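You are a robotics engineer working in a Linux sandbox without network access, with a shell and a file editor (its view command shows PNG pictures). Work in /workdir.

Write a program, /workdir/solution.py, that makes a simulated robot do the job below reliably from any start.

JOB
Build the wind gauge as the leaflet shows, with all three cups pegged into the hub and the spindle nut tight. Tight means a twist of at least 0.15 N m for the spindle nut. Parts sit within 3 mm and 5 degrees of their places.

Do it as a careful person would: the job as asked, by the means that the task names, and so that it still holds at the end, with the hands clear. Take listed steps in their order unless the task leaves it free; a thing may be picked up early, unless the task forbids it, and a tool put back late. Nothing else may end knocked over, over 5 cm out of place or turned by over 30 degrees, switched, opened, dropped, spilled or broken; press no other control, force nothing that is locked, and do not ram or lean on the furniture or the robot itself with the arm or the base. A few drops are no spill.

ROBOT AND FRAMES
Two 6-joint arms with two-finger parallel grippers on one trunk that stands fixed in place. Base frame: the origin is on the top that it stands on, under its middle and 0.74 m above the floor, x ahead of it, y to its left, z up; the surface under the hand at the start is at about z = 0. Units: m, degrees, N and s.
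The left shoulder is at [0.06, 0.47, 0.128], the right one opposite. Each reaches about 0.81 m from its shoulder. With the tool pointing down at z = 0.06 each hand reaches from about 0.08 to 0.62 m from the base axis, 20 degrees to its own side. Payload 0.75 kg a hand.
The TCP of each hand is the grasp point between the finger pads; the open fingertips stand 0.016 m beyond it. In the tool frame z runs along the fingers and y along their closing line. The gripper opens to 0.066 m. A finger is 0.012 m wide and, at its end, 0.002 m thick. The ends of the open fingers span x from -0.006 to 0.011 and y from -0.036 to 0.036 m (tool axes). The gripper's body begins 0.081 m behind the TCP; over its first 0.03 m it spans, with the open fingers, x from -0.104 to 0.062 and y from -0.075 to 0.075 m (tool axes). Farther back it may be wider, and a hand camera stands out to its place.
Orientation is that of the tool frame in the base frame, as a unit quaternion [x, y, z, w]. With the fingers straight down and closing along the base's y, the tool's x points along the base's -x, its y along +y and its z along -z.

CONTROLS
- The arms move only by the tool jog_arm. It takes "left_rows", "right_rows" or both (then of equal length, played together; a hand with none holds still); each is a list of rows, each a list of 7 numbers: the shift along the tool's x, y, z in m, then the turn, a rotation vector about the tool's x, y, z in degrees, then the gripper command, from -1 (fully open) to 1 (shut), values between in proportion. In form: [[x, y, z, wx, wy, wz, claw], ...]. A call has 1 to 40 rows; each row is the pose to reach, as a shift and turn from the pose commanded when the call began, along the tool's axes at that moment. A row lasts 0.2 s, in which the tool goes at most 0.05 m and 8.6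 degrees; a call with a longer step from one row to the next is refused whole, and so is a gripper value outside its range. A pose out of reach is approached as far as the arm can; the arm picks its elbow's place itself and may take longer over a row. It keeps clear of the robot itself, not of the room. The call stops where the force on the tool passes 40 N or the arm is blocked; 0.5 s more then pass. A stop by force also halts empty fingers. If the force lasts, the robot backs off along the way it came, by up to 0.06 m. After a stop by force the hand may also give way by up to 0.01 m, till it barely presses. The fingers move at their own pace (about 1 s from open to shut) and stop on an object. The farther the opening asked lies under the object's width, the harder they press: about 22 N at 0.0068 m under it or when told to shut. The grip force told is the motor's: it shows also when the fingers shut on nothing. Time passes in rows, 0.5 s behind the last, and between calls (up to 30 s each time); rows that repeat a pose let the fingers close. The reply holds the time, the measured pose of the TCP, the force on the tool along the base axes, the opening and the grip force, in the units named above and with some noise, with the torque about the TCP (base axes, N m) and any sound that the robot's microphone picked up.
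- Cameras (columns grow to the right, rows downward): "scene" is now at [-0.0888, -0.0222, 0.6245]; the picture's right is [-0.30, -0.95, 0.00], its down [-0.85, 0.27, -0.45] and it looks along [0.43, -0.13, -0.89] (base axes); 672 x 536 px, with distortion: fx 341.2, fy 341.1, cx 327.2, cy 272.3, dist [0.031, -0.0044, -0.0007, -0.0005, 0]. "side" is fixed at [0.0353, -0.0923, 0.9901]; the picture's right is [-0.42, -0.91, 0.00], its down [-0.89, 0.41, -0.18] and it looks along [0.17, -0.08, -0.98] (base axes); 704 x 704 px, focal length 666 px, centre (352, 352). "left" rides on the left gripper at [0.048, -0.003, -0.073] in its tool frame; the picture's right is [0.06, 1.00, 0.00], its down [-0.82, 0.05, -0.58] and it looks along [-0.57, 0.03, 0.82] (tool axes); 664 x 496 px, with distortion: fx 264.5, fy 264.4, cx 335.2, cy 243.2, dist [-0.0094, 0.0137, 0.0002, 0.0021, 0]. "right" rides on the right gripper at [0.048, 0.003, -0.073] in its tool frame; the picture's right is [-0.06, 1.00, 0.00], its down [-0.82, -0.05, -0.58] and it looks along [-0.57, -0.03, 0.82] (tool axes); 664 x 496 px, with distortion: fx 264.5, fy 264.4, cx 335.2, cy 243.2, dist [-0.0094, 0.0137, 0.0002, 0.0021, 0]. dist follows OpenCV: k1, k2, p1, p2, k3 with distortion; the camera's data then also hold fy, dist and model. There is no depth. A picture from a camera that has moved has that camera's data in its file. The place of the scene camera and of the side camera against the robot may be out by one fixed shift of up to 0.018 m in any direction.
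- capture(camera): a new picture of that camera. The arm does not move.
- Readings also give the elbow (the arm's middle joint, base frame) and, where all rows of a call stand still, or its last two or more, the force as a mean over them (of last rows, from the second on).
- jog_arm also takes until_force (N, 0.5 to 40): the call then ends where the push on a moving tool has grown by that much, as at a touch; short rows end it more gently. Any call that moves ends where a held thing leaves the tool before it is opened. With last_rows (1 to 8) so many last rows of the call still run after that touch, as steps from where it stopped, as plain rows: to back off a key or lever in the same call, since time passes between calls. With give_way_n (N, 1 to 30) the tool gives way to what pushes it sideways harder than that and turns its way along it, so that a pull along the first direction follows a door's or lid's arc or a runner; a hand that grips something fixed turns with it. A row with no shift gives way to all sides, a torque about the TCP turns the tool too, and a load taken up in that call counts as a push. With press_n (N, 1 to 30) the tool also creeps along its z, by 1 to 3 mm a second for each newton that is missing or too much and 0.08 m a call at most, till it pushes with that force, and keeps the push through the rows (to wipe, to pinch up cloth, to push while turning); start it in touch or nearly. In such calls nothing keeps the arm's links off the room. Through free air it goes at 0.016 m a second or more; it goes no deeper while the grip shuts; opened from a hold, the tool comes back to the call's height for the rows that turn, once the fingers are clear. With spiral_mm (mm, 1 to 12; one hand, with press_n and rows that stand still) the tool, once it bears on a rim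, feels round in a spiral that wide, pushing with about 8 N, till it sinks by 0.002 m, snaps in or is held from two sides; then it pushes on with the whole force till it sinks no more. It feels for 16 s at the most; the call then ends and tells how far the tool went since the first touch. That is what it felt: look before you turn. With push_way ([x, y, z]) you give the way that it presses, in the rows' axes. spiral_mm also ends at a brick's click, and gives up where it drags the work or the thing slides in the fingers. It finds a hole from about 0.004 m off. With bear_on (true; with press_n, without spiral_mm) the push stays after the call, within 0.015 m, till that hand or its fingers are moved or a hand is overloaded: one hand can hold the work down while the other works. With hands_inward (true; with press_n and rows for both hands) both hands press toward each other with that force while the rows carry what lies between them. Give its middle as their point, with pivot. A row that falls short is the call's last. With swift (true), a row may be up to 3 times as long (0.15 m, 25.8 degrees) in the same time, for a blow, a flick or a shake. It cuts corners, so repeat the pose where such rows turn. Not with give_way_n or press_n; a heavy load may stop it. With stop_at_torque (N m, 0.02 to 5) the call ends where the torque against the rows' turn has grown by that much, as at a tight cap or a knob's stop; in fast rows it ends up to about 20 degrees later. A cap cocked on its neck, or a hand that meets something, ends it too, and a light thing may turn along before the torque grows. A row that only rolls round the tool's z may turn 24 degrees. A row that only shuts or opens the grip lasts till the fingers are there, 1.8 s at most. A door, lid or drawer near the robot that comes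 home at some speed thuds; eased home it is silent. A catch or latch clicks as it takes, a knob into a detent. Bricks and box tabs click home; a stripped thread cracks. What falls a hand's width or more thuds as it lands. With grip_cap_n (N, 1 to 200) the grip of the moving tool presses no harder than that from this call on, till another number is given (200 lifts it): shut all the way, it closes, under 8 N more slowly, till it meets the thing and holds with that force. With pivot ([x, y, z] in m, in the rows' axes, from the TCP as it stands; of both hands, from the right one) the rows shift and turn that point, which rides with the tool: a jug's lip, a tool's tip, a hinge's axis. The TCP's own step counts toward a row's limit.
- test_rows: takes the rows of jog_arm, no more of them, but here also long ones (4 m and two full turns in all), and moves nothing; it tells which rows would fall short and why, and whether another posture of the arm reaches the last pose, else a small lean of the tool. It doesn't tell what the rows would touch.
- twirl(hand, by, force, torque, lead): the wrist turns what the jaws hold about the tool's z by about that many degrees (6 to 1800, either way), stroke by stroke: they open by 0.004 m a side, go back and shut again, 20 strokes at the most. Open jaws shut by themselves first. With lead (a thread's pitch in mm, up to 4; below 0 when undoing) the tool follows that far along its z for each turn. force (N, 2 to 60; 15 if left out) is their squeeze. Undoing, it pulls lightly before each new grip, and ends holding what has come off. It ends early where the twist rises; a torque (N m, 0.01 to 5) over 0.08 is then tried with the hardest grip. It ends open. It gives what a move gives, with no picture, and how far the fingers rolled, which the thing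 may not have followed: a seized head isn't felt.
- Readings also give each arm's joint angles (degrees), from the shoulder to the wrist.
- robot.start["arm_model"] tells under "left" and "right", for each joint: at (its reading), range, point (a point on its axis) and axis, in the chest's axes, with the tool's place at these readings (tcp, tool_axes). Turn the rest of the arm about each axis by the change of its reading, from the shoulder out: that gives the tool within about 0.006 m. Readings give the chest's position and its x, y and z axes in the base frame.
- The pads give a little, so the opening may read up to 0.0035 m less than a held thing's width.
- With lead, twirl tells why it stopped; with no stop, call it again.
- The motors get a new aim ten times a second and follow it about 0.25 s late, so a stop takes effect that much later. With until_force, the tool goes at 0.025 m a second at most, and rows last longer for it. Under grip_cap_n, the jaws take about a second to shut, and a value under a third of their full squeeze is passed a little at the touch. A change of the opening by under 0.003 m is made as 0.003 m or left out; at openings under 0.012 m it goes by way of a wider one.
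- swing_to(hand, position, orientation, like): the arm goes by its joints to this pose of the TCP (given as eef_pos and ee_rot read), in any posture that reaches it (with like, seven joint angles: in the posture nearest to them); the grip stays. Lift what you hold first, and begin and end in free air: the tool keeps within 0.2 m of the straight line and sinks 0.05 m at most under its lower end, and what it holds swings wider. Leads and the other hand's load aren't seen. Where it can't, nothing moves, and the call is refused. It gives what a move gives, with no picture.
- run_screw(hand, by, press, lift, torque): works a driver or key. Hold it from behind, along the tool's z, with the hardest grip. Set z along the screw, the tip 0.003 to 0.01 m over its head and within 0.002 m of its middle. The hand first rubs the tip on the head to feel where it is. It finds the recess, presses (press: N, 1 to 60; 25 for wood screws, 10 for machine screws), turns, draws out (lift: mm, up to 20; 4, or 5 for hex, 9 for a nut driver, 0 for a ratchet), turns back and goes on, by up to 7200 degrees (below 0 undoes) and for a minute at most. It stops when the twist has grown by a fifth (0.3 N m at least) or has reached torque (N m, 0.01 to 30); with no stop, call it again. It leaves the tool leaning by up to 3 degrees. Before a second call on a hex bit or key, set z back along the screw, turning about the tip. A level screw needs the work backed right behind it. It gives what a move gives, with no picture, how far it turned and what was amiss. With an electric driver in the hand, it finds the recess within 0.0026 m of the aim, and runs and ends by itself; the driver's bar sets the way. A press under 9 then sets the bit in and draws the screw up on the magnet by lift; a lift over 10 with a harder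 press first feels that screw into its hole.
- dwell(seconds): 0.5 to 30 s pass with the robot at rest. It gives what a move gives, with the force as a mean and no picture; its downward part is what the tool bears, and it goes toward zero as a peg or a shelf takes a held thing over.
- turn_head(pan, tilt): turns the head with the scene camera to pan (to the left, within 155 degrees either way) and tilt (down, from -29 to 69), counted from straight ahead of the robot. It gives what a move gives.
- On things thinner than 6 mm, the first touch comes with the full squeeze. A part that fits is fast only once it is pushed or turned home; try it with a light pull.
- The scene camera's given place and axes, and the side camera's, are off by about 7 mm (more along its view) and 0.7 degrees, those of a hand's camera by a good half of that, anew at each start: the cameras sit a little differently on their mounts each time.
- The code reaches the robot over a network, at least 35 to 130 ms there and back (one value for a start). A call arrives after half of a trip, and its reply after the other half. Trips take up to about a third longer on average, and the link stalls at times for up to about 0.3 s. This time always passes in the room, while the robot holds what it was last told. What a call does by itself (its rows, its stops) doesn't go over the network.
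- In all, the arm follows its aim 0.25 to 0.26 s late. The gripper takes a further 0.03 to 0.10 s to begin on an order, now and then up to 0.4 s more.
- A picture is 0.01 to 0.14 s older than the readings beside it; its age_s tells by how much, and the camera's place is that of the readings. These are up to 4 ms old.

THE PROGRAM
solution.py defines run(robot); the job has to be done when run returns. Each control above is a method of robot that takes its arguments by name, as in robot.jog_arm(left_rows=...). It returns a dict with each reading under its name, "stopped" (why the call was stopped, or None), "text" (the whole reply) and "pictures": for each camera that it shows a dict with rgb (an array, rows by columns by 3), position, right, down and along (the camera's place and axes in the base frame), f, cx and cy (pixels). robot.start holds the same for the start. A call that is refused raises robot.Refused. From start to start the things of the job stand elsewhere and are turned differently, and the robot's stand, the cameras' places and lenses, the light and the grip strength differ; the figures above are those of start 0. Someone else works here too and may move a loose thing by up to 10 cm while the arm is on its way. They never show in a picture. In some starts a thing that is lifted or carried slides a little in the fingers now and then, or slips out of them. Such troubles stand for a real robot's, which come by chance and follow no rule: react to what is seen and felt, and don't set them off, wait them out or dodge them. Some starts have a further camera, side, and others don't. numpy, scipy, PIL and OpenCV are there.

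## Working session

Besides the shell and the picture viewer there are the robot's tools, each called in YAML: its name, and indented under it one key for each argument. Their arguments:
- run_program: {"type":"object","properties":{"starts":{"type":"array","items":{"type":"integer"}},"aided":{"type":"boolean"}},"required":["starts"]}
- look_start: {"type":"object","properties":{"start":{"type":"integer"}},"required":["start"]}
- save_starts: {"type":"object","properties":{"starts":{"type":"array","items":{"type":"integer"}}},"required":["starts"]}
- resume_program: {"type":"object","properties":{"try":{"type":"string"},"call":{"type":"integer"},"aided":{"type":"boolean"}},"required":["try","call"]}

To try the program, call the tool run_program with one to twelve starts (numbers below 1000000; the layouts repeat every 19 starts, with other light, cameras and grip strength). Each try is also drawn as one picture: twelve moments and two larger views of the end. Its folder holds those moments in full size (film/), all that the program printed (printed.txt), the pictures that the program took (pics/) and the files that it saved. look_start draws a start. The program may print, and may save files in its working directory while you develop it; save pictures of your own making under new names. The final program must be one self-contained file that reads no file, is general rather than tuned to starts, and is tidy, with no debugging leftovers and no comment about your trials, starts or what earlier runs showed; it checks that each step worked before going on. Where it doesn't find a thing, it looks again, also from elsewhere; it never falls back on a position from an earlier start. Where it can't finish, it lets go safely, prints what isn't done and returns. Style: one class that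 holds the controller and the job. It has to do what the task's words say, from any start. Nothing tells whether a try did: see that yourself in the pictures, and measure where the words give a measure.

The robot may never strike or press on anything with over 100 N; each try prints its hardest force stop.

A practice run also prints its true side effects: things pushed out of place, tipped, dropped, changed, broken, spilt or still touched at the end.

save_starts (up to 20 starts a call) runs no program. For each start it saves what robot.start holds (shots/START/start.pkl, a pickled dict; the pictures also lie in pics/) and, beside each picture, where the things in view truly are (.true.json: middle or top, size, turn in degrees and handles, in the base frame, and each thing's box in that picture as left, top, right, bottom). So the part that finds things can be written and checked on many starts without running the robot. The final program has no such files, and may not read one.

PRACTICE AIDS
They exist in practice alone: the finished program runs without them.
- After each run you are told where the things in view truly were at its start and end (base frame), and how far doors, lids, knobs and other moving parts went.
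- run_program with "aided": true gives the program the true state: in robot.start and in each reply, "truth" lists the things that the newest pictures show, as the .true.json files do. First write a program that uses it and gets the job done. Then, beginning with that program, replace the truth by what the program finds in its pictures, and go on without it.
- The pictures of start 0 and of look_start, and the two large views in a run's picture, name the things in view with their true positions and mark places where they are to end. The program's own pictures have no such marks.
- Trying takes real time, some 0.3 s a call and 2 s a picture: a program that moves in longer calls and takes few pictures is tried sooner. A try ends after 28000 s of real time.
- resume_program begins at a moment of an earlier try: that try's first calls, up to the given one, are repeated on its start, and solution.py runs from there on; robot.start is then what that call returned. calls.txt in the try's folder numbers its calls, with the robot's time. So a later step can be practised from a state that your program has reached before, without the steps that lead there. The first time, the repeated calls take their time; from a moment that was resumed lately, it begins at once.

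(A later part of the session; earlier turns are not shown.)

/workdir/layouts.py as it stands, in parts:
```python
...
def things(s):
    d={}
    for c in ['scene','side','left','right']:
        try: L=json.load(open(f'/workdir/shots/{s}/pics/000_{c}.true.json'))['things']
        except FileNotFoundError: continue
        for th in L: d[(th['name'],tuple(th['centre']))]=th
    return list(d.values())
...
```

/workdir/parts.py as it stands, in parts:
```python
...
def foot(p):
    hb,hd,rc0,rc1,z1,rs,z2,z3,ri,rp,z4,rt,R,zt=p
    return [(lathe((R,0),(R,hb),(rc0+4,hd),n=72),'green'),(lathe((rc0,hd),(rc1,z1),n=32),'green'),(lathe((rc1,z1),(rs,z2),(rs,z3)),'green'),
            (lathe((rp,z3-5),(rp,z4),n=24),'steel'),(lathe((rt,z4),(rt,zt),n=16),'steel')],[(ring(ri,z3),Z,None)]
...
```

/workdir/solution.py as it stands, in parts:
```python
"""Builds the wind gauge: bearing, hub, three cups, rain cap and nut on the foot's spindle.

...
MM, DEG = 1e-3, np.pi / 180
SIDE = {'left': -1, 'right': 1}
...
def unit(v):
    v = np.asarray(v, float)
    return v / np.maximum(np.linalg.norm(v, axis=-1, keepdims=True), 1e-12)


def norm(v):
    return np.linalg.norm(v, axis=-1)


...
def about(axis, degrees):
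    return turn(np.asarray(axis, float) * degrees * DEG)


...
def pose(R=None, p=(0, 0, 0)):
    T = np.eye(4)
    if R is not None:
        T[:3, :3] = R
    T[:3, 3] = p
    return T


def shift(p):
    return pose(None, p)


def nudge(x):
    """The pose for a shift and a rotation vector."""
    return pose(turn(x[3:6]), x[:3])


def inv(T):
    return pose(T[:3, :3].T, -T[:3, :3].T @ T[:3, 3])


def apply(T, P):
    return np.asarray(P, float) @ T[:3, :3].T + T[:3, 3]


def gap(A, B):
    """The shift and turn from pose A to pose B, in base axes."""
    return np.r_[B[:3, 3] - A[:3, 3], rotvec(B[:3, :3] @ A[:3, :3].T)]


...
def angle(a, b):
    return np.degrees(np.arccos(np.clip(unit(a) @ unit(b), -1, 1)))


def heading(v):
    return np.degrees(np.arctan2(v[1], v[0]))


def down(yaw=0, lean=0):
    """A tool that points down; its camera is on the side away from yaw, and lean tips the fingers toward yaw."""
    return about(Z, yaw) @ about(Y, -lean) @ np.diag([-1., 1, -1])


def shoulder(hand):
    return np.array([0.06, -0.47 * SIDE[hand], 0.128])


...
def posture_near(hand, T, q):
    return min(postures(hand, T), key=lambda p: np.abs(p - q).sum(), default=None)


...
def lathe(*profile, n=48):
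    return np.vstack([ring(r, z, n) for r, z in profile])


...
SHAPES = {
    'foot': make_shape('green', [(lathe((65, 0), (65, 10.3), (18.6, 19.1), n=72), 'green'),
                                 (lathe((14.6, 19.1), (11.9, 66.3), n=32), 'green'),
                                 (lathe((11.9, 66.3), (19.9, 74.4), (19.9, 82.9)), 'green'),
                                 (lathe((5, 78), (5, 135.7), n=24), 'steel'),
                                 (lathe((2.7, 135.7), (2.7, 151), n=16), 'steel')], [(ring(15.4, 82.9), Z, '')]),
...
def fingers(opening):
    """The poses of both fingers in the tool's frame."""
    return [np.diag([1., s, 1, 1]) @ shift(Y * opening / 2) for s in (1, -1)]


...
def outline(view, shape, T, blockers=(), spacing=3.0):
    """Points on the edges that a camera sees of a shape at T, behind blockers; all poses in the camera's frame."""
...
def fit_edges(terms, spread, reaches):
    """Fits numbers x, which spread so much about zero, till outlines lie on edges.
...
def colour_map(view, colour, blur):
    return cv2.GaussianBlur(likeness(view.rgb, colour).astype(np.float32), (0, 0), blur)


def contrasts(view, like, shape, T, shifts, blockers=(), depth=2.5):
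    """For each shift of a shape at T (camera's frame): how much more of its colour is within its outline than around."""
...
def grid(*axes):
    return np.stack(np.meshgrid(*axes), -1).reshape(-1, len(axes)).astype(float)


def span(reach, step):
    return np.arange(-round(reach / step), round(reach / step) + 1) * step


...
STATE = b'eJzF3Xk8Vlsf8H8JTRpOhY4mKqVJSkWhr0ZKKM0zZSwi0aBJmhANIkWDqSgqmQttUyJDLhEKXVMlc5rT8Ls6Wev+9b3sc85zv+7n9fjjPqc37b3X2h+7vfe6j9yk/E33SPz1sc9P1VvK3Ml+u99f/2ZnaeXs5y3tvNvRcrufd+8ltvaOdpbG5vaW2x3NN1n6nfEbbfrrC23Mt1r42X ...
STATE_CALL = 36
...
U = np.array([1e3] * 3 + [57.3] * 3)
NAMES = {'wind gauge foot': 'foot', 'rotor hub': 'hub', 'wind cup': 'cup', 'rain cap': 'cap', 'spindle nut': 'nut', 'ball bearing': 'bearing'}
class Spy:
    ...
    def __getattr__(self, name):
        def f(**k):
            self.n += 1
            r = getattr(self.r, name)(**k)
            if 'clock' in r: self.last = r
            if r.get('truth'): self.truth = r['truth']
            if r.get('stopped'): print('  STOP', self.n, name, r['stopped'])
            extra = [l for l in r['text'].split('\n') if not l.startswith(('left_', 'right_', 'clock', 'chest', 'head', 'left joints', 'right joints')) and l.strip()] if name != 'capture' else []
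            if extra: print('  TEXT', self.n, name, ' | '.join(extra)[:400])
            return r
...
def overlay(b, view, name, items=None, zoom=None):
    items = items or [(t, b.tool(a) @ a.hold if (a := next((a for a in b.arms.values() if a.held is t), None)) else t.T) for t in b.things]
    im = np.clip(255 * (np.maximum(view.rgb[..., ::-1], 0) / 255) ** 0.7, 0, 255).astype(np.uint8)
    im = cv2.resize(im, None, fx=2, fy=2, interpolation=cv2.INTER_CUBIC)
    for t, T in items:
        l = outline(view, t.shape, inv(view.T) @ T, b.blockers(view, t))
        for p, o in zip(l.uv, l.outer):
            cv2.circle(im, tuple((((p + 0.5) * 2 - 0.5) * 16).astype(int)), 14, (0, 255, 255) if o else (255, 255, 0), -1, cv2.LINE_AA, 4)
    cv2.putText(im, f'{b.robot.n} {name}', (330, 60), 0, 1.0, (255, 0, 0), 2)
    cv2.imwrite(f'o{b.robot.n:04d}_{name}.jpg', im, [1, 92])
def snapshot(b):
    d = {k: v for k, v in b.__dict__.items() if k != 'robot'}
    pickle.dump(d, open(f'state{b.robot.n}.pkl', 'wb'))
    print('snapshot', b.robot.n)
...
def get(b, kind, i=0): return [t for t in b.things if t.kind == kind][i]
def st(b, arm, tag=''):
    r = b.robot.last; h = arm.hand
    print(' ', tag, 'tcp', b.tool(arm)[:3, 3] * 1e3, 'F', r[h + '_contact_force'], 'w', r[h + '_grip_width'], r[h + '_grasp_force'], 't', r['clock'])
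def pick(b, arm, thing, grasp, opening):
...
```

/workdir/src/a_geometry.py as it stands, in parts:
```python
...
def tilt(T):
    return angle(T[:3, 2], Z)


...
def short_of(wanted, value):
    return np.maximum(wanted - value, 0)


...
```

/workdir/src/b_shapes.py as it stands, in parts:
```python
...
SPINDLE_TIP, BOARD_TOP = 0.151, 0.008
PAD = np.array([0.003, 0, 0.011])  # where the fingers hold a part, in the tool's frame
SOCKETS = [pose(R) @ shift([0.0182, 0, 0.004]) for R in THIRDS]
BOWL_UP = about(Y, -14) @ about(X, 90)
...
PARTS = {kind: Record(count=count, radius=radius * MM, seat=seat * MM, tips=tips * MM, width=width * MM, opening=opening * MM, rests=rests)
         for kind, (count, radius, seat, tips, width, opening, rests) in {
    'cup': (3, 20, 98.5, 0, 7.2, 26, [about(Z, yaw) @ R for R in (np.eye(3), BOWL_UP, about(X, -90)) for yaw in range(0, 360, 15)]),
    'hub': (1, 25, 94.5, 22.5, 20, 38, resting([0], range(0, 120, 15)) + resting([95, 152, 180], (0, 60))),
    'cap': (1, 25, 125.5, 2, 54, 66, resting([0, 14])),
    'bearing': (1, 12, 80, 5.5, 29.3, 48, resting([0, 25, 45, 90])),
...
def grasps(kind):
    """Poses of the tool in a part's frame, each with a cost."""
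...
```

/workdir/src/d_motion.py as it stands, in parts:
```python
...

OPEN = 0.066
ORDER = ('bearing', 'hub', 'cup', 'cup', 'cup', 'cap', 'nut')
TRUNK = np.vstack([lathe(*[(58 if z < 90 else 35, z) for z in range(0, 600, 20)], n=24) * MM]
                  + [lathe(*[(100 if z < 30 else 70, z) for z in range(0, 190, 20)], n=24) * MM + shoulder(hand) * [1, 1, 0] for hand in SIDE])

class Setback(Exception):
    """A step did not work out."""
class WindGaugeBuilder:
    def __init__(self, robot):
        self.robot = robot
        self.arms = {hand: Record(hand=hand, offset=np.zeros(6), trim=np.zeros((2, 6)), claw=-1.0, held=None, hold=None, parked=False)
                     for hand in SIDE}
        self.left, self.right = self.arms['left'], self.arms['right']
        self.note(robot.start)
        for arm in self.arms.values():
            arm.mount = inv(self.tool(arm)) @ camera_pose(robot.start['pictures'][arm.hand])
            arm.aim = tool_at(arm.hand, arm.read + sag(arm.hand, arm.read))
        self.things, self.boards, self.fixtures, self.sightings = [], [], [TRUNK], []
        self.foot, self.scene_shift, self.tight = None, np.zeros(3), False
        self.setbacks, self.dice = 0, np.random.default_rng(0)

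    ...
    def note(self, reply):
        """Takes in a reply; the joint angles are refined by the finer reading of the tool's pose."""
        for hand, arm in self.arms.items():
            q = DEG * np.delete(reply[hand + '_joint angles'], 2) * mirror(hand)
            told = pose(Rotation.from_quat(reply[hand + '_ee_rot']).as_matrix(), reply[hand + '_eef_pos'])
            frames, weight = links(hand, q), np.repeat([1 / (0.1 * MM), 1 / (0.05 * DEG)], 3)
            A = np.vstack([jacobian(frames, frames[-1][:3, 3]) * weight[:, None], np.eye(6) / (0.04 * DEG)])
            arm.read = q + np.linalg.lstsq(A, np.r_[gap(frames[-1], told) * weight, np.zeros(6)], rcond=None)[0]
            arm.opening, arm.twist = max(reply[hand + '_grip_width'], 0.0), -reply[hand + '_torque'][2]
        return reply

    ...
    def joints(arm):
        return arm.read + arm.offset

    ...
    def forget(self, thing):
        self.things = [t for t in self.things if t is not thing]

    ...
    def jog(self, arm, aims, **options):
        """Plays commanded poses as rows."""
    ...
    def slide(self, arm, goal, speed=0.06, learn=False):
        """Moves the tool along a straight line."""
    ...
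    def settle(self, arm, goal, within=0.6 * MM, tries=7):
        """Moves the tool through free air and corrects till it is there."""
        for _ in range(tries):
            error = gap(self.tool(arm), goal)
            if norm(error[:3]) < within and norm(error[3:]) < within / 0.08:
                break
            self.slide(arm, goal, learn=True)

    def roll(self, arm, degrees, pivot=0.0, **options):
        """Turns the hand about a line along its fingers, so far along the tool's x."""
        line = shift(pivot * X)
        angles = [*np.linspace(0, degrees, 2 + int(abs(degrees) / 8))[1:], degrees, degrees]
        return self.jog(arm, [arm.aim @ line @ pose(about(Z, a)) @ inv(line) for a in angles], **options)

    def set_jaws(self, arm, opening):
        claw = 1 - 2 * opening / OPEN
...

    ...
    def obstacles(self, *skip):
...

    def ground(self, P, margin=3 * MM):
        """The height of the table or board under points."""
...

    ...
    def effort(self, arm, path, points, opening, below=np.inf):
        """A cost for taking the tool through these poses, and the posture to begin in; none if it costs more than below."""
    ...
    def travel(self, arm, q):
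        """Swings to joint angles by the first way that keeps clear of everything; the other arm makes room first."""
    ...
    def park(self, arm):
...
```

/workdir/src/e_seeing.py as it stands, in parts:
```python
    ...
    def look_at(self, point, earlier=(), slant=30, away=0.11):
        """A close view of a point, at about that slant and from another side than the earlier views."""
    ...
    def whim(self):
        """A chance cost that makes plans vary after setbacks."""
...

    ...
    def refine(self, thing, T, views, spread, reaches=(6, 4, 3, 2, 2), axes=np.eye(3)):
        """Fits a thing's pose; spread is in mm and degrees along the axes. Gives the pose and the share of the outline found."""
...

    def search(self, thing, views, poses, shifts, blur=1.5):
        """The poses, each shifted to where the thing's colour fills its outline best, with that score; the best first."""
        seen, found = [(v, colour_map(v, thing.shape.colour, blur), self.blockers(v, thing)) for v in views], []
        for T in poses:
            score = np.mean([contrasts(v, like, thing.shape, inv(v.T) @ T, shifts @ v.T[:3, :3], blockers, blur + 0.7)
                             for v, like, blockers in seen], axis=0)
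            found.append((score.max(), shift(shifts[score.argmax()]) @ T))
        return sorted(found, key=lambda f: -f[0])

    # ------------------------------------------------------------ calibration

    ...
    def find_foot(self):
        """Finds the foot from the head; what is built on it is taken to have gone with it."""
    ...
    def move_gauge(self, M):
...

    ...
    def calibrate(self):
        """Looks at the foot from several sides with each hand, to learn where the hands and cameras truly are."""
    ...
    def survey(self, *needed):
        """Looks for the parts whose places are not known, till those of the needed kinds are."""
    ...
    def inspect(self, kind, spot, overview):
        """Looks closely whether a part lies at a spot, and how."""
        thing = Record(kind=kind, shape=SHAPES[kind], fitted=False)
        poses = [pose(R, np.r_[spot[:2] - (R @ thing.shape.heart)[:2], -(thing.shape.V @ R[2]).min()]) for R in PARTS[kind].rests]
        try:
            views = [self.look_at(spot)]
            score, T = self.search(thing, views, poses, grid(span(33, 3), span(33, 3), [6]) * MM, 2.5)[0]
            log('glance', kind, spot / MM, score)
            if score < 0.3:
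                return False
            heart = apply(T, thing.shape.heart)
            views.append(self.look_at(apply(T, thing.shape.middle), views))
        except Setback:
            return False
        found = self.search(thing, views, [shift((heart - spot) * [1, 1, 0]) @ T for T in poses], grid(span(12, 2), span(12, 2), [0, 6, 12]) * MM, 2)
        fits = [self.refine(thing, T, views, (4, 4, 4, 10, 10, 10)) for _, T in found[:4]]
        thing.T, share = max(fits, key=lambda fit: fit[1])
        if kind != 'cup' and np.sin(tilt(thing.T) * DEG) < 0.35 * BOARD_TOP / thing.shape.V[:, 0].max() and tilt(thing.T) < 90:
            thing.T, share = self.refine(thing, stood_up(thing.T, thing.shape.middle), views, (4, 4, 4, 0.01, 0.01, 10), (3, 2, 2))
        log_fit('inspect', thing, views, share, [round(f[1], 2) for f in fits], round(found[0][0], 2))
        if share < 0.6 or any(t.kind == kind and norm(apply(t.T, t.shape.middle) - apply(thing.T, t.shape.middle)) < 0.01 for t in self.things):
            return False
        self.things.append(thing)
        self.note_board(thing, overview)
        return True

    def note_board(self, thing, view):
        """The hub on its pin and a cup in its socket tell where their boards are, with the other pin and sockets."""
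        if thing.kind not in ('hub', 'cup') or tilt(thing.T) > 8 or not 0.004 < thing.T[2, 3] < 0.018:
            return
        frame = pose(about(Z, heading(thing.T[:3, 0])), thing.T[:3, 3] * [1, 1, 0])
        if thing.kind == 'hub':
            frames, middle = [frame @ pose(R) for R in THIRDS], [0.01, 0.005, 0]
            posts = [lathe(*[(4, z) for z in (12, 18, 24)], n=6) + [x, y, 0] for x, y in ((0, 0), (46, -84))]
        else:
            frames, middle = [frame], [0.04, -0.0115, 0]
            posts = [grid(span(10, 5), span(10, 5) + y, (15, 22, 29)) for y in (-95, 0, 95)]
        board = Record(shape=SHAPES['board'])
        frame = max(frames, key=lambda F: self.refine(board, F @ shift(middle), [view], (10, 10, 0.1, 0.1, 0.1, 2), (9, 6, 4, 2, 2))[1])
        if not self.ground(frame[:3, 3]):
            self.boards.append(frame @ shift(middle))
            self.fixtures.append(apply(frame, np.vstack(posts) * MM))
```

```bash
cd /workdir; sed -i "s/max(reply\[hand + '_grip_width'\], 0.0), -reply/max(reply[hand + '_grip_width'], 0.0), reply/" src/d_motion.py
cat > src/f_planning.py <<'EOF'
    # ------------------------------------------------------------ planning

    def spin(self, degrees):
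        """A turn about the spindle."""
        return self.foot.T @ pose(about(Z, degrees)) @ inv(self.foot.T)

    def rotor(self):
        return self.parts('hub', True) + self.parts('cup', True)

    def free_sockets(self):
        hub, *cups = self.rotor()
        return [hub.T @ S for S in SOCKETS if all(norm(cup.T[:2, 3] - (hub.T @ S)[:2, 3]) > 0.012 for cup in cups)]

    def seats(self, thing, turns=(0,)):
        """The poses that a part may take on the gauge after a turn of the rotor, with what is then in the way."""
        if thing.kind != 'cup':
            points = self.obstacles(thing)
            return [Record(T=self.foot.T @ pose(about(Z, yaw), PARTS[thing.kind].seat * Z), turn=0, points=points) for yaw in range(0, 360, 15)]
        still, rotor = self.obstacles(thing, *self.rotor()), np.vstack([apply(t.T, t.shape.cloud) for t in self.rotor()])
        return [Record(T=self.spin(by) @ T, turn=by, points=np.vstack([still, apply(self.spin(by), rotor)]))
                for by in turns for T in self.free_sockets()]

    @staticmethod
    def way_in(kind, T, hold):
        """The tool's poses for putting a held part at T: where the camera sees that place, over it, there, and leaving."""
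        there = T @ inv(hold)
        if kind == 'cup':
            return [shift(0.04 * Z + 0.018 * T[:3, 0]) @ there, shift(0.024 * Z) @ there, there, there @ shift(-0.05 * Z)]
        over = shift((SPINDLE_TIP + 0.02 - T[2, 3]) * Z) @ there
        return [shift(-0.04 * unit(there[:3, 0] * [1, 1, 0])) @ over, over, shift(0.002 * Z) @ there, over]

    def best_seat(self, arm, kind, hold, seats):
        """The cost, the first posture and the seat with which a part so held is best put on."""
        best = np.inf, None, None
        for seat in seats:
            extra = 2 * (seat.turn != 0) + abs(seat.turn) / 200 + self.whim() / 2
            cost, q = self.effort(arm, self.way_in(kind, seat.T, hold)[:4 if kind == 'cup' else 3], seat.points, PARTS[kind].opening, best[0] - extra)
            if q is not None:
                best = cost + extra, q, seat
        return best

    def picks(self, thing, points):
        """The ways to pick up a part, the best first."""
        found, worst = [], np.inf
        for G, cost in sorted(grasps(thing.kind), key=lambda g: g[1]):
            T = thing.T @ G
            for arm in self.arms.values() if T[2, 2] < -0.6 or T[2, 3] > 0.07 else ():
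                path = [T @ shift(-0.07 * Z), T @ shift(-0.03 * Z), T, shift(0.03 * Z) @ T]
                own = cost + (angle(T[:3, 2], -Z) / 35) ** 2 + self.whim()
                more, q = self.effort(arm, path, points, PARTS[thing.kind].opening, worst - own)
                if q is not None:
                    found.append(Record(cost=own + more, arm=arm, thing=thing, grasp=G, q=q))
                    worst = min(worst, own + more + 12)
        return sorted(found, key=lambda pick: pick.cost)

    def plan(self, thing, turns=(0,)):
        """The best way to pick up a part; its seat is None where it cannot be put on from that hold."""
        picks, seats, known = self.picks(thing, self.obstacles(thing)), self.seats(thing, turns), {}
        for pick in picks:
            hold = inv(pick.grasp)
            key = pick.arm.hand, *np.round(hold[:3, 0 if thing.kind == 'cup' else 2:3], 2).ravel()
            if key not in known and pick.cost < min((p.total for p in picks if hasattr(p, 'total')), default=np.inf):
                known[key] = self.best_seat(pick.arm, thing.kind, hold, seats)
            more, _, pick.seat = known.get(key, (np.inf, None, None))
            pick.total = pick.cost + more
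        return min(picks, key=lambda pick: pick.total, default=None)

    def free_places(self, arm):
        """Flat, empty places within an arm's easy reach and beyond the rotor's, the nearest first."""
        P = grid(np.arange(0.14, 0.5, 0.03), np.arange(-0.6, 0.6, 0.03), [0])
        points, reach = self.obstacles(), norm((P - shoulder(arm.hand))[:, :2])
        room = np.min(norm(P[:, None, :2] - points[::3, :2]), axis=1)
        size = np.ptp(arm.held.shape.V[:, 0]) / 2
        cost = (norm(P - self.tool(arm)[:3, 3] * [1, 1, 0]) + 6 * short_of(size + 0.04, room) + 6 * short_of(0.18 + size, norm(P - self.foot.T[:3, 3]))
                + 4 * short_of(0.25, reach) + 4 * short_of(reach, 0.48) + 0.4 * (self.ground(P, size + 0.015) != self.ground(P, -size - 0.015)))
        P[:, 2] = self.ground(P)
        return P[np.argsort(cost)]
EOF
cat > src/g_handling.py <<'EOF'
    # ------------------------------------------------------------ handling the parts

    def pick(self, plan):
        """Goes to a part, correcting its place on the way, and lifts it."""
        arm, thing, part = plan.arm, plan.thing, PARTS[plan.thing.kind]
        back = lambda distance: thing.T @ plan.grasp @ shift(-distance * Z)
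        self.travel(arm, plan.q)
        for distance, opening, reach in ((0.07, OPEN, 14), (0.03, part.opening, 3)):
            self.set_jaws(arm, opening)
            self.settle(arm, back(distance), distance / 25)
            view = self.look(arm)
            T = self.search(thing, [view], [thing.T], grid(span(reach, 1), span(reach, 1), [0]) * MM)[0][1]
            lean = 2 if tilt(T) > 0.5 else 0.01
            T, share = self.refine(thing, T, [view], (2, 2, 0.6, lean, lean, 4), (4, 3, 2, 2))
            log_fit('pick', thing, [view], share, gap(thing.T, T) * U, T=T)
            if share < 0.55:
                self.forget(thing)
                raise Setback(f'the {thing.kind} is no longer where it was')
            thing.T = T
        self.settle(arm, back(0.012), 0.8 * MM, 4)
        self.settle(arm, back(0), 1.2 * MM, 2)
        log('at grasp', gap(back(0), self.tool(arm)) * U)
        self.set_jaws(arm, 0)
        log('shut', arm.opening / MM)
        if abs(arm.opening - part.width) > 3.5 * MM:
            self.forget(thing)
            self.set_jaws(arm, part.opening)
            raise Setback(f'the fingers did not get hold of the {thing.kind}')
        arm.held, arm.hold = thing, inv(self.tool(arm)) @ thing.T
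        arm.hold[1, 3] -= apply(arm.hold, apply(plan.grasp, PAD))[1]
        on_spindle = thing.kind != 'cup' and norm(thing.T[:2, 3] - self.foot.T[:2, 3]) < 0.03
        self.slide(arm, shift(max(0.03, on_spindle * (SPINDLE_TIP + 0.015 - thing.T[2, 3])) * Z) @ self.tool(arm), 0.03)
        self.sight_load(arm, self.look(arm))

    def sight_load(self, arm, view):
        """Sees how the held part sits in the fingers."""
        thing, tool = arm.held, self.tool(arm)
        fit = lambda T: self.refine(thing, T, [view], (1.5, 0.4, 0.8, 1, 3, 1), (5, 3, 2, 2), tool[:3, :3])
        T, share = fit(tool @ arm.hold)
        if share < 0.8:
            swung = [tool @ shift(PAD) @ pose(about(Y, a)) @ shift(-PAD) @ arm.hold for a in span(30, 5)]
            found = self.search(thing, [view], swung, grid(span(9, 1), [0], span(7, 1)) * MM @ tool[:3, :3].T)
            T, share = max([(T, share + 0.1)] + [fit(T) for _, T in found[:3]], key=lambda f: f[1])
        log_fit('load', thing, [view], share, gap(arm.hold, inv(tool) @ T) * U, T=T)
        if share > 0.5:
            arm.hold = inv(tool) @ T

    def let_go(self, arm, leave):
        thing, arm.held = arm.held, None
        thing.T = self.tool(arm) @ arm.hold
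        self.set_jaws(arm, PARTS[thing.kind].opening)
        self.slide(arm, leave)

    def set_aside(self, arm):
        """Puts the held part down in a free place."""
        thing, points, best = arm.held, self.obstacles(), (np.inf, None, None)
        up = arm.hold[:3, :3] @ (BOWL_UP[2] if thing.kind == 'cup' else Z)
        for rank, place in enumerate(self.free_places(arm)[:8]):
            for yaw, lean in grid(np.arange(0, 360, 30), span(40, 10)):
                R = down(yaw, lean)
                corners = apply(arm.hold, thing.shape.V) @ R.T
                T = pose(R, place - np.r_[(corners.min(0) + corners.max(0))[:2] / 2, corners[:, 2].min() - 1.5 * MM])
                own = rank + (angle(R @ up, Z) / 8) ** 2 + self.whim()
                if own < best[0]:
                    cost, q = self.effort(arm, [shift(0.06 * Z) @ T, T, T @ shift(-0.05 * Z)], points, PARTS[thing.kind].opening, best[0] - own)
                    best = best if q is None else (own + cost, q, T)
        _, q, T = best
        if q is None:
            raise Setback(f'there is no place to put the {thing.kind} down')
        self.travel(arm, q)
        self.sight_load(arm, self.look(arm))
        T = shift((place_height(self, T, arm)) * Z) @ T
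        self.settle(arm, shift(0.012 * Z) @ T, 1.5 * MM, 3)
        self.settle(arm, T, 1.2 * MM, 2)
        self.let_go(arm, T @ shift(-0.05 * Z))
        self.forget(thing)
        self.inspect(thing.kind, apply(thing.T, thing.shape.heart), None)

    def lower(self, arm, goal, height, reach):
        """Lowers the tool from that height over the goal, feeling round where the part bears on a rim. Gives the height left."""
        start, felt = height, 0
        while height > 0:
            height = max(height - (3 * MM if start - height < 0.032 or height < 0.008 else 6 * MM), 0)
            self.slide(arm, shift(height * Z) @ goal, 0.02)
            left = self.tool(arm)[2, 3] - goal[2, 3]
            if left > max(height + 2.8 * MM, 3.2 * MM):
                log('blocked', left / MM, height / MM)
                if felt == 2:
                    break
                felt += 1
                self.jog(arm, [arm.aim] * 2, press_n=6, spiral_mm=reach, push_way=(-arm.aim[2, :3]).tolist())
                height = self.tool(arm)[2, 3] - goal[2, 3]
                log('felt', gap(goal, self.tool(arm)) * U)
                if height > left - 1.5 * MM:
                    break
                goal = shift(gap(goal, self.tool(arm))[:3] * [1, 1, 0]) @ goal
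        return self.tool(arm)[2, 3] - goal[2, 3]

    def put_on(self, arm):
        """Lowers the held part onto the spindle or into a socket, and lets go of it there."""
        thing = arm.held
        rim = PARTS['hub'].seat + 0.0203 if thing.kind == 'cup' else SPINDLE_TIP
        for _ in range(3):
            _, q, seat = self.best_seat(arm, thing.kind, arm.hold, self.seats(thing))
            if seat is None:
                break
            self.travel(arm, q)
            self.settle(arm, self.way_in(thing.kind, seat.T, arm.hold)[0], 2 * MM, 3)
            view = self.look(arm)
            self.sight_load(arm, view)
            aside, over, there, leave = self.way_in(thing.kind, self.sight_gauge([view]) @ seat.T, arm.hold)
            there, height = shift((PARTS[thing.kind].seat + 0.5 * MM - (there @ arm.hold)[2, 3]) * Z) @ there, rim + 4 * MM - PARTS[thing.kind].seat
            self.settle(arm, over, 1.5 * MM, 3)
            self.settle(arm, shift(height * Z) @ there, 0.4 * MM)
            log_truth('over', arm)
            left = self.lower(arm, there, height, 4)
            log('lowered', thing.kind, left / MM)
            if left < max(3.2 * MM, (thing.kind != 'cup') * (height - 0.015)):
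                self.let_go(arm, leave)
                return self.forget(thing)
            self.slide(arm, over, 0.03)
            self.slide(arm, aside)
        self.set_aside(arm)
        raise Setback(f'the {thing.kind} would not go on')

    # ------------------------------------------------------------ checking the gauge

    def sight_gauge(self, views):
        """Corrects the place of the gauge and the turn of its rotor. Gives the move that this makes of the rotor."""
        rotor, top = self.rotor(), pose(None, apply(self.foot.T, 0.11 * Z))
        seen = [t for t in self.things if t.fitted and t.kind in ('foot', 'bearing', 'hub', 'cap')]
        whole = lambda x: top @ nudge(np.r_[x[:5], 0]) @ inv(top)
        own = lambda x, t: self.spin(x[5] / DEG * (t.kind == 'hub')) @ t.T
        terms = [(v, t.shape, lambda x, v=v, t=t: inv(v.T) @ whole(x) @ own(x, t), self.blockers(v, t)) for t in seen for v in views]
        x, shares = fit_edges(terms, np.array([1.5, 1.5, 0.8, 0.4, 0.4, 5]) * np.repeat([MM, DEG], 3), (7, 5, 3, 2, 2))
        share = shares[:, 0] @ shares[:, 1] / max(shares[:, 1].sum(), 20)
        log_fit('gauge', None, views, share, x * U, shares[:, 0])
        if share < 0.45:
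            raise Setback('the gauge is not where it was')
        M = shift(x[:3] * [1, 1, 0]) @ self.spin(x[5] / DEG)
        for thing in rotor:
            thing.T = self.spin(x[5] / DEG) @ thing.T
        self.move_gauge(shift(x[:3] * [1, 1, 0]))
        return M

    def view_gauge(self, toward=None):
        """Looks at the gauge from two sides, and finds it and the turn of its rotor anew."""
        point = apply(self.foot.T, 0.11 * Z)
        views = []
        for _ in range(2):
            views.append(self.look_at(point if toward is None else (point + toward) / 2, views, slant=42, away=0.13))
        best = self.search(self.foot, views, [self.foot.T], grid(span(30, 2), span(30, 2), [0]) * MM)[0][1]
        if norm(gap(self.foot.T, best)[:3]) > 3 * MM:
            self.move_gauge(best @ inv(self.foot.T))
        rotor, turns = self.rotor(), span(180, 3)
        if rotor:
            self.things = [t for t in self.things if t.kind not in ('hub', 'cup') or not t.fitted]
            turns = turns[np.abs(turns) <= (60 if len(rotor) in (1, 4) else 180)]
            score = sum(self.scores(t, views, [self.spin(by) @ t.T for by in turns], np.zeros((1, 3)))[:, 0] for t in rotor)
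            M = self.spin(turns[np.argmax(score - np.abs(turns) / 3000)])
            log('rotor turned', turns[np.argmax(score - np.abs(turns) / 3000)], score.max())
            for thing in rotor:
                thing.T = M @ thing.T
            self.things += rotor
        self.sight_gauge(views)
        return views

    def confirm(self, kind, views):
        """Looks for a further part of this kind on the gauge. It counts as fitted only where it sits right."""
        thing = Record(kind=kind, shape=SHAPES[kind], fitted=False)
        if kind == 'cup':
            seats, shifts = self.free_sockets(), grid(span(4, 2), span(4, 2), np.arange(-4, 20, 2))
        else:
            seats = [self.foot.T @ pose(about(Z, yaw), PARTS[kind].seat * Z) for yaw in range(0, 120 if kind == 'hub' else 1, 6)]
            shifts = grid([0], [0], np.arange(-8, (SPINDLE_TIP - PARTS[kind].seat) / MM + 1))
        score, T = self.search(thing, views, seats, shifts * MM)[0]
        thing.T, share = self.refine(thing, T, views, (1, 1, 2, 3, 3, 5), (5, 3, 2, 2))
        seat = min(seats, key=lambda S: norm(gap(S, thing.T) * [1, 1, 0, 0, 0, 0.01]))
        off = gap(seat, thing.T)
        log_fit('confirm', thing, views, share, round(score, 2), off * U)
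        if score < 0.2 or share < 0.5:
            return False
        thing.fitted = bool(norm(off[:2]) < 3 * MM and off[2] < 2.7 * MM and (tilt(thing.T) < 7 or kind in ('bearing', 'nut')))
        if thing.fitted:
            thing.T = seat @ pose(about(Z, off[5] / DEG * (kind == 'hub')), off[2] * Z * (kind == 'nut'))
        self.things.append(thing)
        return True

    # ------------------------------------------------------------ turning about the spindle

    def reach_down(self, tips, yaws, by, opening, *skip):
        """Brings a hand down over the spindle, its fingertips at that height, at one of the yaws from which it can roll on by so much."""
        best, points = (np.inf,), self.obstacles(*skip)
        for arm in self.arms.values():
            for yaw in yaws:
                T = pose(down(yaw), apply(self.foot.T, (tips + 0.016) * Z))
                above = shift((SPINDLE_TIP + 0.03 - tips) * Z) @ T
                cost, q = self.effort(arm, [above] + [T @ pose(about(Z, a)) for a in np.linspace(0, by, 9)], points, opening, best[0])
                best = best if q is None else (cost, arm, q, T, above)
        if len(best) == 1:
            raise Setback('no hand reaches straight down to the spindle')
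        _, arm, q, T, above = best
        self.travel(arm, q)
        self.set_jaws(arm, opening)
        self.settle(arm, above, 1.5 * MM, 3)
        self.settle(arm, shift(0.008 * Z) @ T, 0.8 * MM, 4)
        self.settle(arm, T, 0.8 * MM, 3)
        return arm, T

    def grip(self, arm, kind):
        self.set_jaws(arm, 0)
        if abs(arm.opening - PARTS[kind].width) > 3.5 * MM:
            self.set_jaws(arm, PARTS[kind].opening)
            raise Setback(f'the fingers did not get hold of the {kind}')

    def back_off(self, arm, distance):
        """Draws the hand back along its fingers, or straight up with a load, as far as the arm reaches."""
        way = Z if arm.held else -self.tool(arm)[:3, 2]
        goals = [shift(d * way) @ self.tool(arm) for d in np.arange(distance, 0, -0.01)]
        goal = next((T for T in goals if (q := posture_near(arm.hand, T, self.joints(arm))) is not None
                     and np.abs(q - self.joints(arm)).max() < 50 * DEG), None)
        if goal is not None:
            self.slide(arm, goal, 0.04)

    def turn_rotor(self, degrees):
        """Turns the rotor by the hub's boss."""
        hub = PARTS['hub']
        yaws = [heading(T[:3, 0]) + side for T in self.free_sockets() for side in (-90, 90)]
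        arm, _ = self.reach_down(hub.seat + hub.tips + MM, yaws, -degrees, hub.opening)
        self.grip(arm, 'hub')
        self.roll(arm, -degrees)
        for thing in self.rotor():
            thing.T = self.spin(degrees) @ thing.T
        self.set_jaws(arm, hub.opening)
        self.back_off(arm, 0.06)
        self.view_gauge()

    def tighten(self):
        """Runs the nut down stroke by stroke, then turns it on in small steps till the twist is high enough."""
        opening = PARTS['nut'].opening
        arm, T = self.reach_down(0.142, range(0, 360, 5), STROKE, opening)
        friction, twists = [], []
        for _ in range(6):
            self.roll(arm, 3)
            friction.append(arm.twist)
        log('friction', friction)
        first = self.joints(arm)[5] - 18 * DEG
        for _ in range(20):
            self.roll(arm, (first - self.joints(arm)[5]) / DEG)
            self.settle(arm, T, 0.8 * MM, 3)
            self.grip(arm, 'nut')
            self.slide(arm, shift(-1.5 * MM * Z) @ self.tool(arm))
            seated = self.roll(arm, STROKE, stop_at_torque=0.05)['stopped']
            log_truth('stroke', arm, seated, arm.twist)
            self.set_jaws(arm, opening)
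            if seated:
                self.roll(arm, (first - self.joints(arm)[5]) / DEG)
                self.settle(arm, T @ shift(-PAD[0] * X), 0.6 * MM)
                self.grip(arm, 'nut')
                twists.append(self.feel_twist(arm, np.mean(friction[1:])))
                self.set_jaws(arm, opening)
                if twists[-1] >= FIRM or np.sum(np.array(twists) > (TIGHT + FIRM) / 2 - 0.01) >= 3:
                    break
        self.back_off(arm, 0.04)
        if max(twists, default=0) < TIGHT:
            raise Setback('the nut does not come tight')
        self.forget(self.parts('nut', True)[0])
        if not self.confirm('nut', self.view_gauge()) or self.things[-1].T[2, 3] > 0.1412:
            raise Setback('the nut is not down on the cap')
        self.tight = True

    def feel_twist(self, arm, friction):
        """Turns on in small steps till the twist is firm. Gives the highest twist felt."""
        felt = []
        while len(felt) < 2 or len(felt) < 12 and np.mean(felt[-2:]) < FIRM:
            self.roll(arm, 2.5, PAD[0])
            felt.append(arm.twist - friction)
        log_truth('twist', arm, np.round(felt, 2))
        return np.max(np.convolve(felt, [0.5, 0.5], 'valid'))
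EOF
cat > src/h_job.py <<'EOF'
    # ------------------------------------------------------------ the job

    def undone(self):
        """The kinds of the parts still to be fitted, in the leaflet's order."""
        return [kind for i, kind in enumerate(ORDER) if ORDER[:i + 1].count(kind) > len(self.parts(kind, True))]

    def make_room(self, first):
        """Moves the parts that the finished rotor would keep a hand from, but for the one that is fitted first."""
        rotor = apply(self.foot.T, lathe(*[(r, z) for r in (60, 90, 116) for z in (96, 120, 145)], n=60) * MM)
        for thing in [t for t in self.things if not t.fitted and t is not first and norm(t.T[:2, 3] - self.foot.T[:2, 3]) < 0.24]:
            points = self.obstacles(thing)
            now, later = self.picks(thing, points), self.picks(thing, np.vstack([points, rotor]))
            log('room', thing.kind, now and now[0].cost, later and later[0].cost)
            if now and (not later or later[0].cost > now[0].cost + 6):
                self.pick(now[0])
                self.set_aside(now[0].arm)

    def fit(self, kind):
        """Takes one step toward fitting a part of this kind."""
        if not self.parts(kind, False):
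            self.survey(kind)
        if not self.parts(kind, False):
            raise Setback(f'the {kind} is not to be seen')
        thing = min(self.parts(kind, False), key=lambda t: norm(t.T[:2, 3] - self.foot.T[:2, 3]) + (tilt(t.T) < 45) + self.whim() / 10)
        if kind == 'cup' and not self.parts('cup', True) and not self.setbacks:
            self.make_room(thing)
        plan = self.plan(thing, span(150, 15))
        if plan and plan.seat and plan.seat.turn:
            self.turn_rotor(plan.seat.turn)
            plan = self.plan(thing)
        if plan is None:
            if self.parts('cup', True) and self.free_sockets():
                self.turn_rotor(50)
            self.forget(thing)
            raise Setback(f'no hand can get at the {kind}')
        log('plan', kind, plan.arm.hand, plan.cost, plan.total, plan.q / DEG, plan.grasp[:3, 2])
        self.pick(plan)
        if plan.seat is None:
            self.set_aside(plan.arm)
            raise Setback(f'the {kind} had to be put down for a better hold')
        self.put_on(plan.arm)
        if not (self.confirm(kind, self.view_gauge(apply(thing.T, thing.shape.middle))) and self.things[-1].fitted):
            raise Setback(f'the {kind} does not sit right')

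    def free_hands(self):
        """Takes the hands out of the work and puts down what they hold."""
        for arm in self.arms.values():
            if not arm.parked:
                if not arm.held and arm.claw == 1 and arm.opening > 3 * MM:
                    self.set_jaws(arm, min(arm.opening + 0.016, OPEN))
                self.back_off(arm, 0.08)
                if arm.held:
                    self.set_aside(arm)

    def recover(self):
        """Finds out how things stand after a setback."""
        self.free_hands()
        if self.calibrated:
            try:
                views = self.view_gauge()
            except Setback:
                self.find_foot()
                views = self.view_gauge()
            for kind in self.undone()[:1]:
                if sum(t.kind == kind for t in self.things) < PARTS[kind].count:
                    self.confirm(kind, views)

    def build(self):
        troubled, total = False, 0
        while not self.tight and self.setbacks < 8 and total < 25:
            try:
                if troubled:
                    self.recover()
                    troubled = False
                if not self.calibrated:
                    self.calibrate()
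                    self.calibrated = True
                    self.survey(*PARTS)
                elif self.undone():
                    self.fit(self.undone()[0])
                else:
                    self.tighten()
                self.setbacks = 0
                log_state(self)
            except (Setback, self.robot.Refused) as why:
                print('Setback:', why)
                troubled, total, self.setbacks = True, total + 1, self.setbacks + 1
        self.finish()

    def finish(self):
        """Lets go, takes the hands clear and tells how the job stands."""
        try:
            if not self.tight:
                self.free_hands()
            for arm in self.arms.values():
                self.park(arm)
        except (Setback, self.robot.Refused) as why:
            print('The hands could not be taken clear:', why)
        if self.tight:
            print('The wind gauge is built and its nut is tight.')
        else:
            print('Not done:', ', '.join([f'fitting the {kind}' for kind in self.undone()] + ['tightening the nut']))


def run(robot):
    WindGaugeBuilder(robot).build()
EOF
python3 - <<'EOF'
p='/workdir/src/d_motion.py'; s=open(p).read()
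s=s.replace("OPEN = 0.066\n","OPEN = 0.066\nTIGHT, FIRM = 0.15, 0.22  # the least twist on the nut and the one aimed for, in N m\nSTROKE = 290  # degrees\n")
s=s.replace("self.foot, self.scene_shift, self.tight = None, np.zeros(3), False","self.foot, self.scene_shift, self.calibrated, self.tight = None, np.zeros(3), False, False")
open(p,'w').write(s)
p='/workdir/src/e_seeing.py'; s=open(p).read()
a=s.index("    def search("); b=s.index("    # ------------------------------------------------------------ calibration")
s=s[:a]+'''    def scores(self, thing, views, poses, shifts, blur=1.5):
        """For each pose and each shift of it: how well the thing's colour fills its outline in the views."""
        seen = [(v, colour_map(v, thing.shape.colour, blur), self.blockers(v, thing)) for v in views]
        return np.array([np.mean([contrasts(v, like, thing.shape, inv(v.T) @ T, shifts @ v.T[:3, :3], blockers, blur + 0.7)
                                  for v, like, blockers in seen], axis=0) for T in poses])

    def search(self, thing, views, poses, shifts, blur=1.5):
        """The poses, each shifted to where it scores best, with that score; the best first."""
        scores = self.scores(thing, views, poses, shifts, blur)
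        return sorted([(row.max(), shift(shifts[row.argmax()]) @ T) for row, T in zip(scores, poses)], key=lambda f: -f[0])

'''+s[b:]
s=s.replace("        if thing.kind not in ('hub', 'cup') or tilt","        if view is None or thing.kind not in ('hub', 'cup') or tilt")
open(p,'w').write(s)
p='/workdir/src/g_handling.py'; s=open(p).read()
s=s.replace("        T = shift((place_height(self, T, arm)) * Z) @ T\n","        corners = apply(T @ arm.hold, thing.shape.V)\n        T = shift((1.5 * MM - np.min(corners[:, 2] - self.ground(corners, 0))) * Z) @ T\n")
open(p,'w').write(s)
EOF
cat > harness.py <<'EOF'


# ---- development only
import pickle, base64, zlib, traceback, time
np.set_printoptions(precision=1, suppress=True, linewidth=200)
U = np.array([1e3] * 3 + [57.3] * 3)
NAMES = {'wind gauge foot': 'foot', 'rotor hub': 'hub', 'wind cup': 'cup', 'rain cap': 'cap', 'spindle nut': 'nut', 'ball bearing': 'bearing'}
B = None
LOG = open('log.txt', 'w')
class Spy:
    def __init__(self, robot):
        self.r, self.start, self.Refused, self.n, self.last, self.truth = robot, robot.start, robot.Refused, 0, robot.start, robot.start.get('truth')
    def __getattr__(self, name):
        def f(**k):
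            self.n += 1
            try: r = getattr(self.r, name)(**k)
            except self.Refused as e:
                log('REFUSED', name, str(e)[:300]); raise
            if 'clock' in r: self.last = r
            if r.get('truth'): self.truth = r['truth']
            extra = [l for l in r['text'].split('\n') if not l.startswith(('left_', 'right_', 'clock', 'chest', 'head', 'left joints', 'right joints', 'stops so far')) and l.strip()] if name != 'capture' else []
            if extra: log('TEXT', name, ' | '.join(extra)[:300])
            if 'clock' in r:
                for h in SIDE:
                    if r[h + '_contact_force'][2] > 17 or norm(r[h + '_contact_force']) > 27: log('FORCE', name, h, r[h + '_contact_force'])
            return r
        return f
def fmt(a):
    if isinstance(a, float): return f'{a:.2f}'
    return str(a)
def log(*a):
    print(B.robot.n if B else 0, *map(fmt, a), file=LOG, flush=True)
def truth_of(kind, p):
    c = [th for th in (B.robot.truth or []) if NAMES.get(th['name']) == kind]
    return min(c, key=lambda th: norm(np.array(th['centre']) - p), default=None)
def centre(thing, T):
    c = thing.shape.middle.copy()
    if thing.kind == 'hub': c[:2] = 0
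    return apply(T, c)
def log_fit(tag, thing, views, share, *more, T=None):
    err = ''
    if thing is not None:
        T = thing.T if T is None else T
        th = truth_of(thing.kind, centre(thing, T))
        err = f'{thing.kind} at {centre(thing, T) / MM} tilt {tilt(T):.0f}'
        if th: err += f" err {(centre(thing, T) - th['centre']) / MM} t{th['tilt']}"
    log(tag, err, 'share', float(share), *more)
    for i, v in enumerate(views): overlay(B, v, f'{tag}{i}', thing, T)
def log_truth(tag, arm, *more):
    if B.robot.truth:
        B.robot.truth = B.robot.r.capture(camera='scene').get('truth'); B.robot.n += 1
    out = []
    for kind in ([arm.held.kind] if arm.held else ['nut']) + ['foot']:
        th = truth_of(kind, B.tool(arm)[:3, 3])
        if th: out.append((kind, th['centre'], th['yaw'], th['tilt']))
    log(tag, B.tool(arm)[:3, 3] / MM, *more, *out)
def overlay(b, view, name, thing=None, T=None):
    items = [(t, b.tool(a) @ a.hold if (a := next((a for a in b.arms.values() if a.held is t), None)) else t.T) for t in b.things if t is not thing]
    if thing is not None: items.append((thing, T))
    im = np.clip(255 * (np.maximum(view.rgb[..., ::-1], 0) / 255) ** 0.7, 0, 255).astype(np.uint8)
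    im = cv2.resize(im, None, fx=2, fy=2, interpolation=cv2.INTER_CUBIC)
    items += [(Record(shape=SHAPES['board']), Tb) for Tb in b.boards]
    for t, T in items:
        l = outline(view, t.shape, inv(view.T) @ T, b.blockers(view, t))
        for p, o in zip(l.uv, l.outer):
            cv2.circle(im, tuple((((p + 0.5) * 2 - 0.5) * 16).astype(int)), 14, ((0, 255, 255) if o else (255, 255, 0)) if t is thing or thing is None else (255, 0, 255), -1, cv2.LINE_AA, 4)
    cv2.putText(im, f'{b.robot.n} {name}', (330, 60), 0, 1.0, (255, 0, 0), 2)
    cv2.imwrite(f'o{b.robot.n:04d}_{name}.jpg', im, [1, 85])
def log_state(b):
    d = {k: v for k, v in b.__dict__.items() if k != 'robot'}
    shapes = [t.shape for t in b.things]
    for t in b.things: t.shape = None
    pickle.dump(d, open(f'state{b.robot.n}.pkl', 'wb'))
    for t, s in zip(b.things, shapes): t.shape = s
    log('snapshot', b.undone(), 'clock', b.robot.last.get('clock'), 'cpu', time.process_time())
    if STOP is not None and len(b.undone()) <= STOP: raise SystemExit
_look = WindGaugeBuilder.look
def look(self, arm):
    v = _look(self, arm)
    pickle.dump(dict(T=v.T, K=v.K, dist=v.dist, rgb=cv2.imencode('.png', np.clip(v.rgb, 0, 255).astype(np.uint8))[1], hand=arm.hand, read=v.read, offset=arm.offset, mount=arm.mount, opening=v.opening, truth=self.robot.truth), open(f'view{self.robot.n}.pkl', 'wb'))
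    return v
WindGaugeBuilder.look = look
_print = print
def restore(robot):
    b = WindGaugeBuilder.__new__(WindGaugeBuilder)
    b.__dict__.update(pickle.loads(zlib.decompress(base64.b64decode(STATE))))
    b.robot = Spy(robot); b.robot.n = STATE_CALL
    for t in b.things: t.shape = SHAPES[t.kind]
    if 'clock' in robot.start: b.note(robot.start)
    return b
_init = Setback.__init__
Setback.__init__ = lambda self, *a: (log('SETBACK', *a), _init(self, *a))[1]
def run(robot):
    global B
    B = restore(robot) if 'STATE' in globals() else WindGaugeBuilder(Spy(robot))
    try: (globals().get('experiment') or WindGaugeBuilder.build)(B)
    except SystemExit: pass
    except Exception: print(traceback.format_exc()[-900:]); log(traceback.format_exc())
EOF
cat > build.py <<'EOF'
"""build.py final | dev [stop=N] [from=run:call] [ex=script.py]: concatenates src into solution.py."""
import sys, glob, base64, zlib, re
parts = [open(f).read().strip('\n') for f in sorted(glob.glob('/workdir/src/*.py'))]
text = parts[0]
for p in parts[1:]:
    text += ('\n\n' if p.startswith('    ') else '\n\n\n') + p
text += '\n'
opt = dict(a.split('=') for a in sys.argv[2:])
if sys.argv[1] == 'final':
    text = re.sub(r'^ *log(_\w+)?\(.*\n', '', text, flags=re.M)
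else:
    text += f"STOP = {opt.get('stop')}\n"
    if 'from' in opt:
        run, call = opt['from'].split(':')
        d = glob.glob(f'/workdir/runs/{run}*/state{call}.pkl')[0]
        text += f"STATE = {base64.b64encode(zlib.compress(open(d, 'rb').read()))!r}\nSTATE_CALL = {call}\n"
    text += open('/workdir/harness.py').read()
    if 'ex' in opt: text += open(opt['ex']).read()
open('/workdir/solution.py', 'w').write(text)
compile(text, 'solution.py', 'exec')
print(len(text.split('\n')), 'lines')
EOF
python3 build.py dev stop=7; cd /tmp && python3 -c "
import sys,time; sys.path.insert(0,'/workdir')
t=time.time(); import solution as S; print(time.time()-t)
for k in S.PARTS:
    t=time.time(); g=S.grasps(k); print(k,len(g),time.time()-t, sorted({round(S.angle(G[:3,2],-S.Z)) for G,c in g}) if k!='cup' else [(tuple(G[:3,2].round(1)),round(c)) for G,c in g if c>8][:0], len(S.SHAPES[k].cloud))
"
```

```text
1522 lines
0.9251620769500732
cup 52 0.016889333724975586 [] 263
hub 402 0.0942542552947998 [0, 10, 20, 30, 40, 50, 60, 70, 80, 90] 232
cap 456 0.08575677871704102 [0, 10, 20, 30, 40, 50, 60, 70, 80, 90] 176
bearing 456 0.06734275817871094 [0, 10, 20, 30, 40, 50, 60, 70, 80, 90] 84
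nut 456 0.060767412185668945 [0, 10, 20, 30, 40, 50, 60, 70, 80, 90] 64
```

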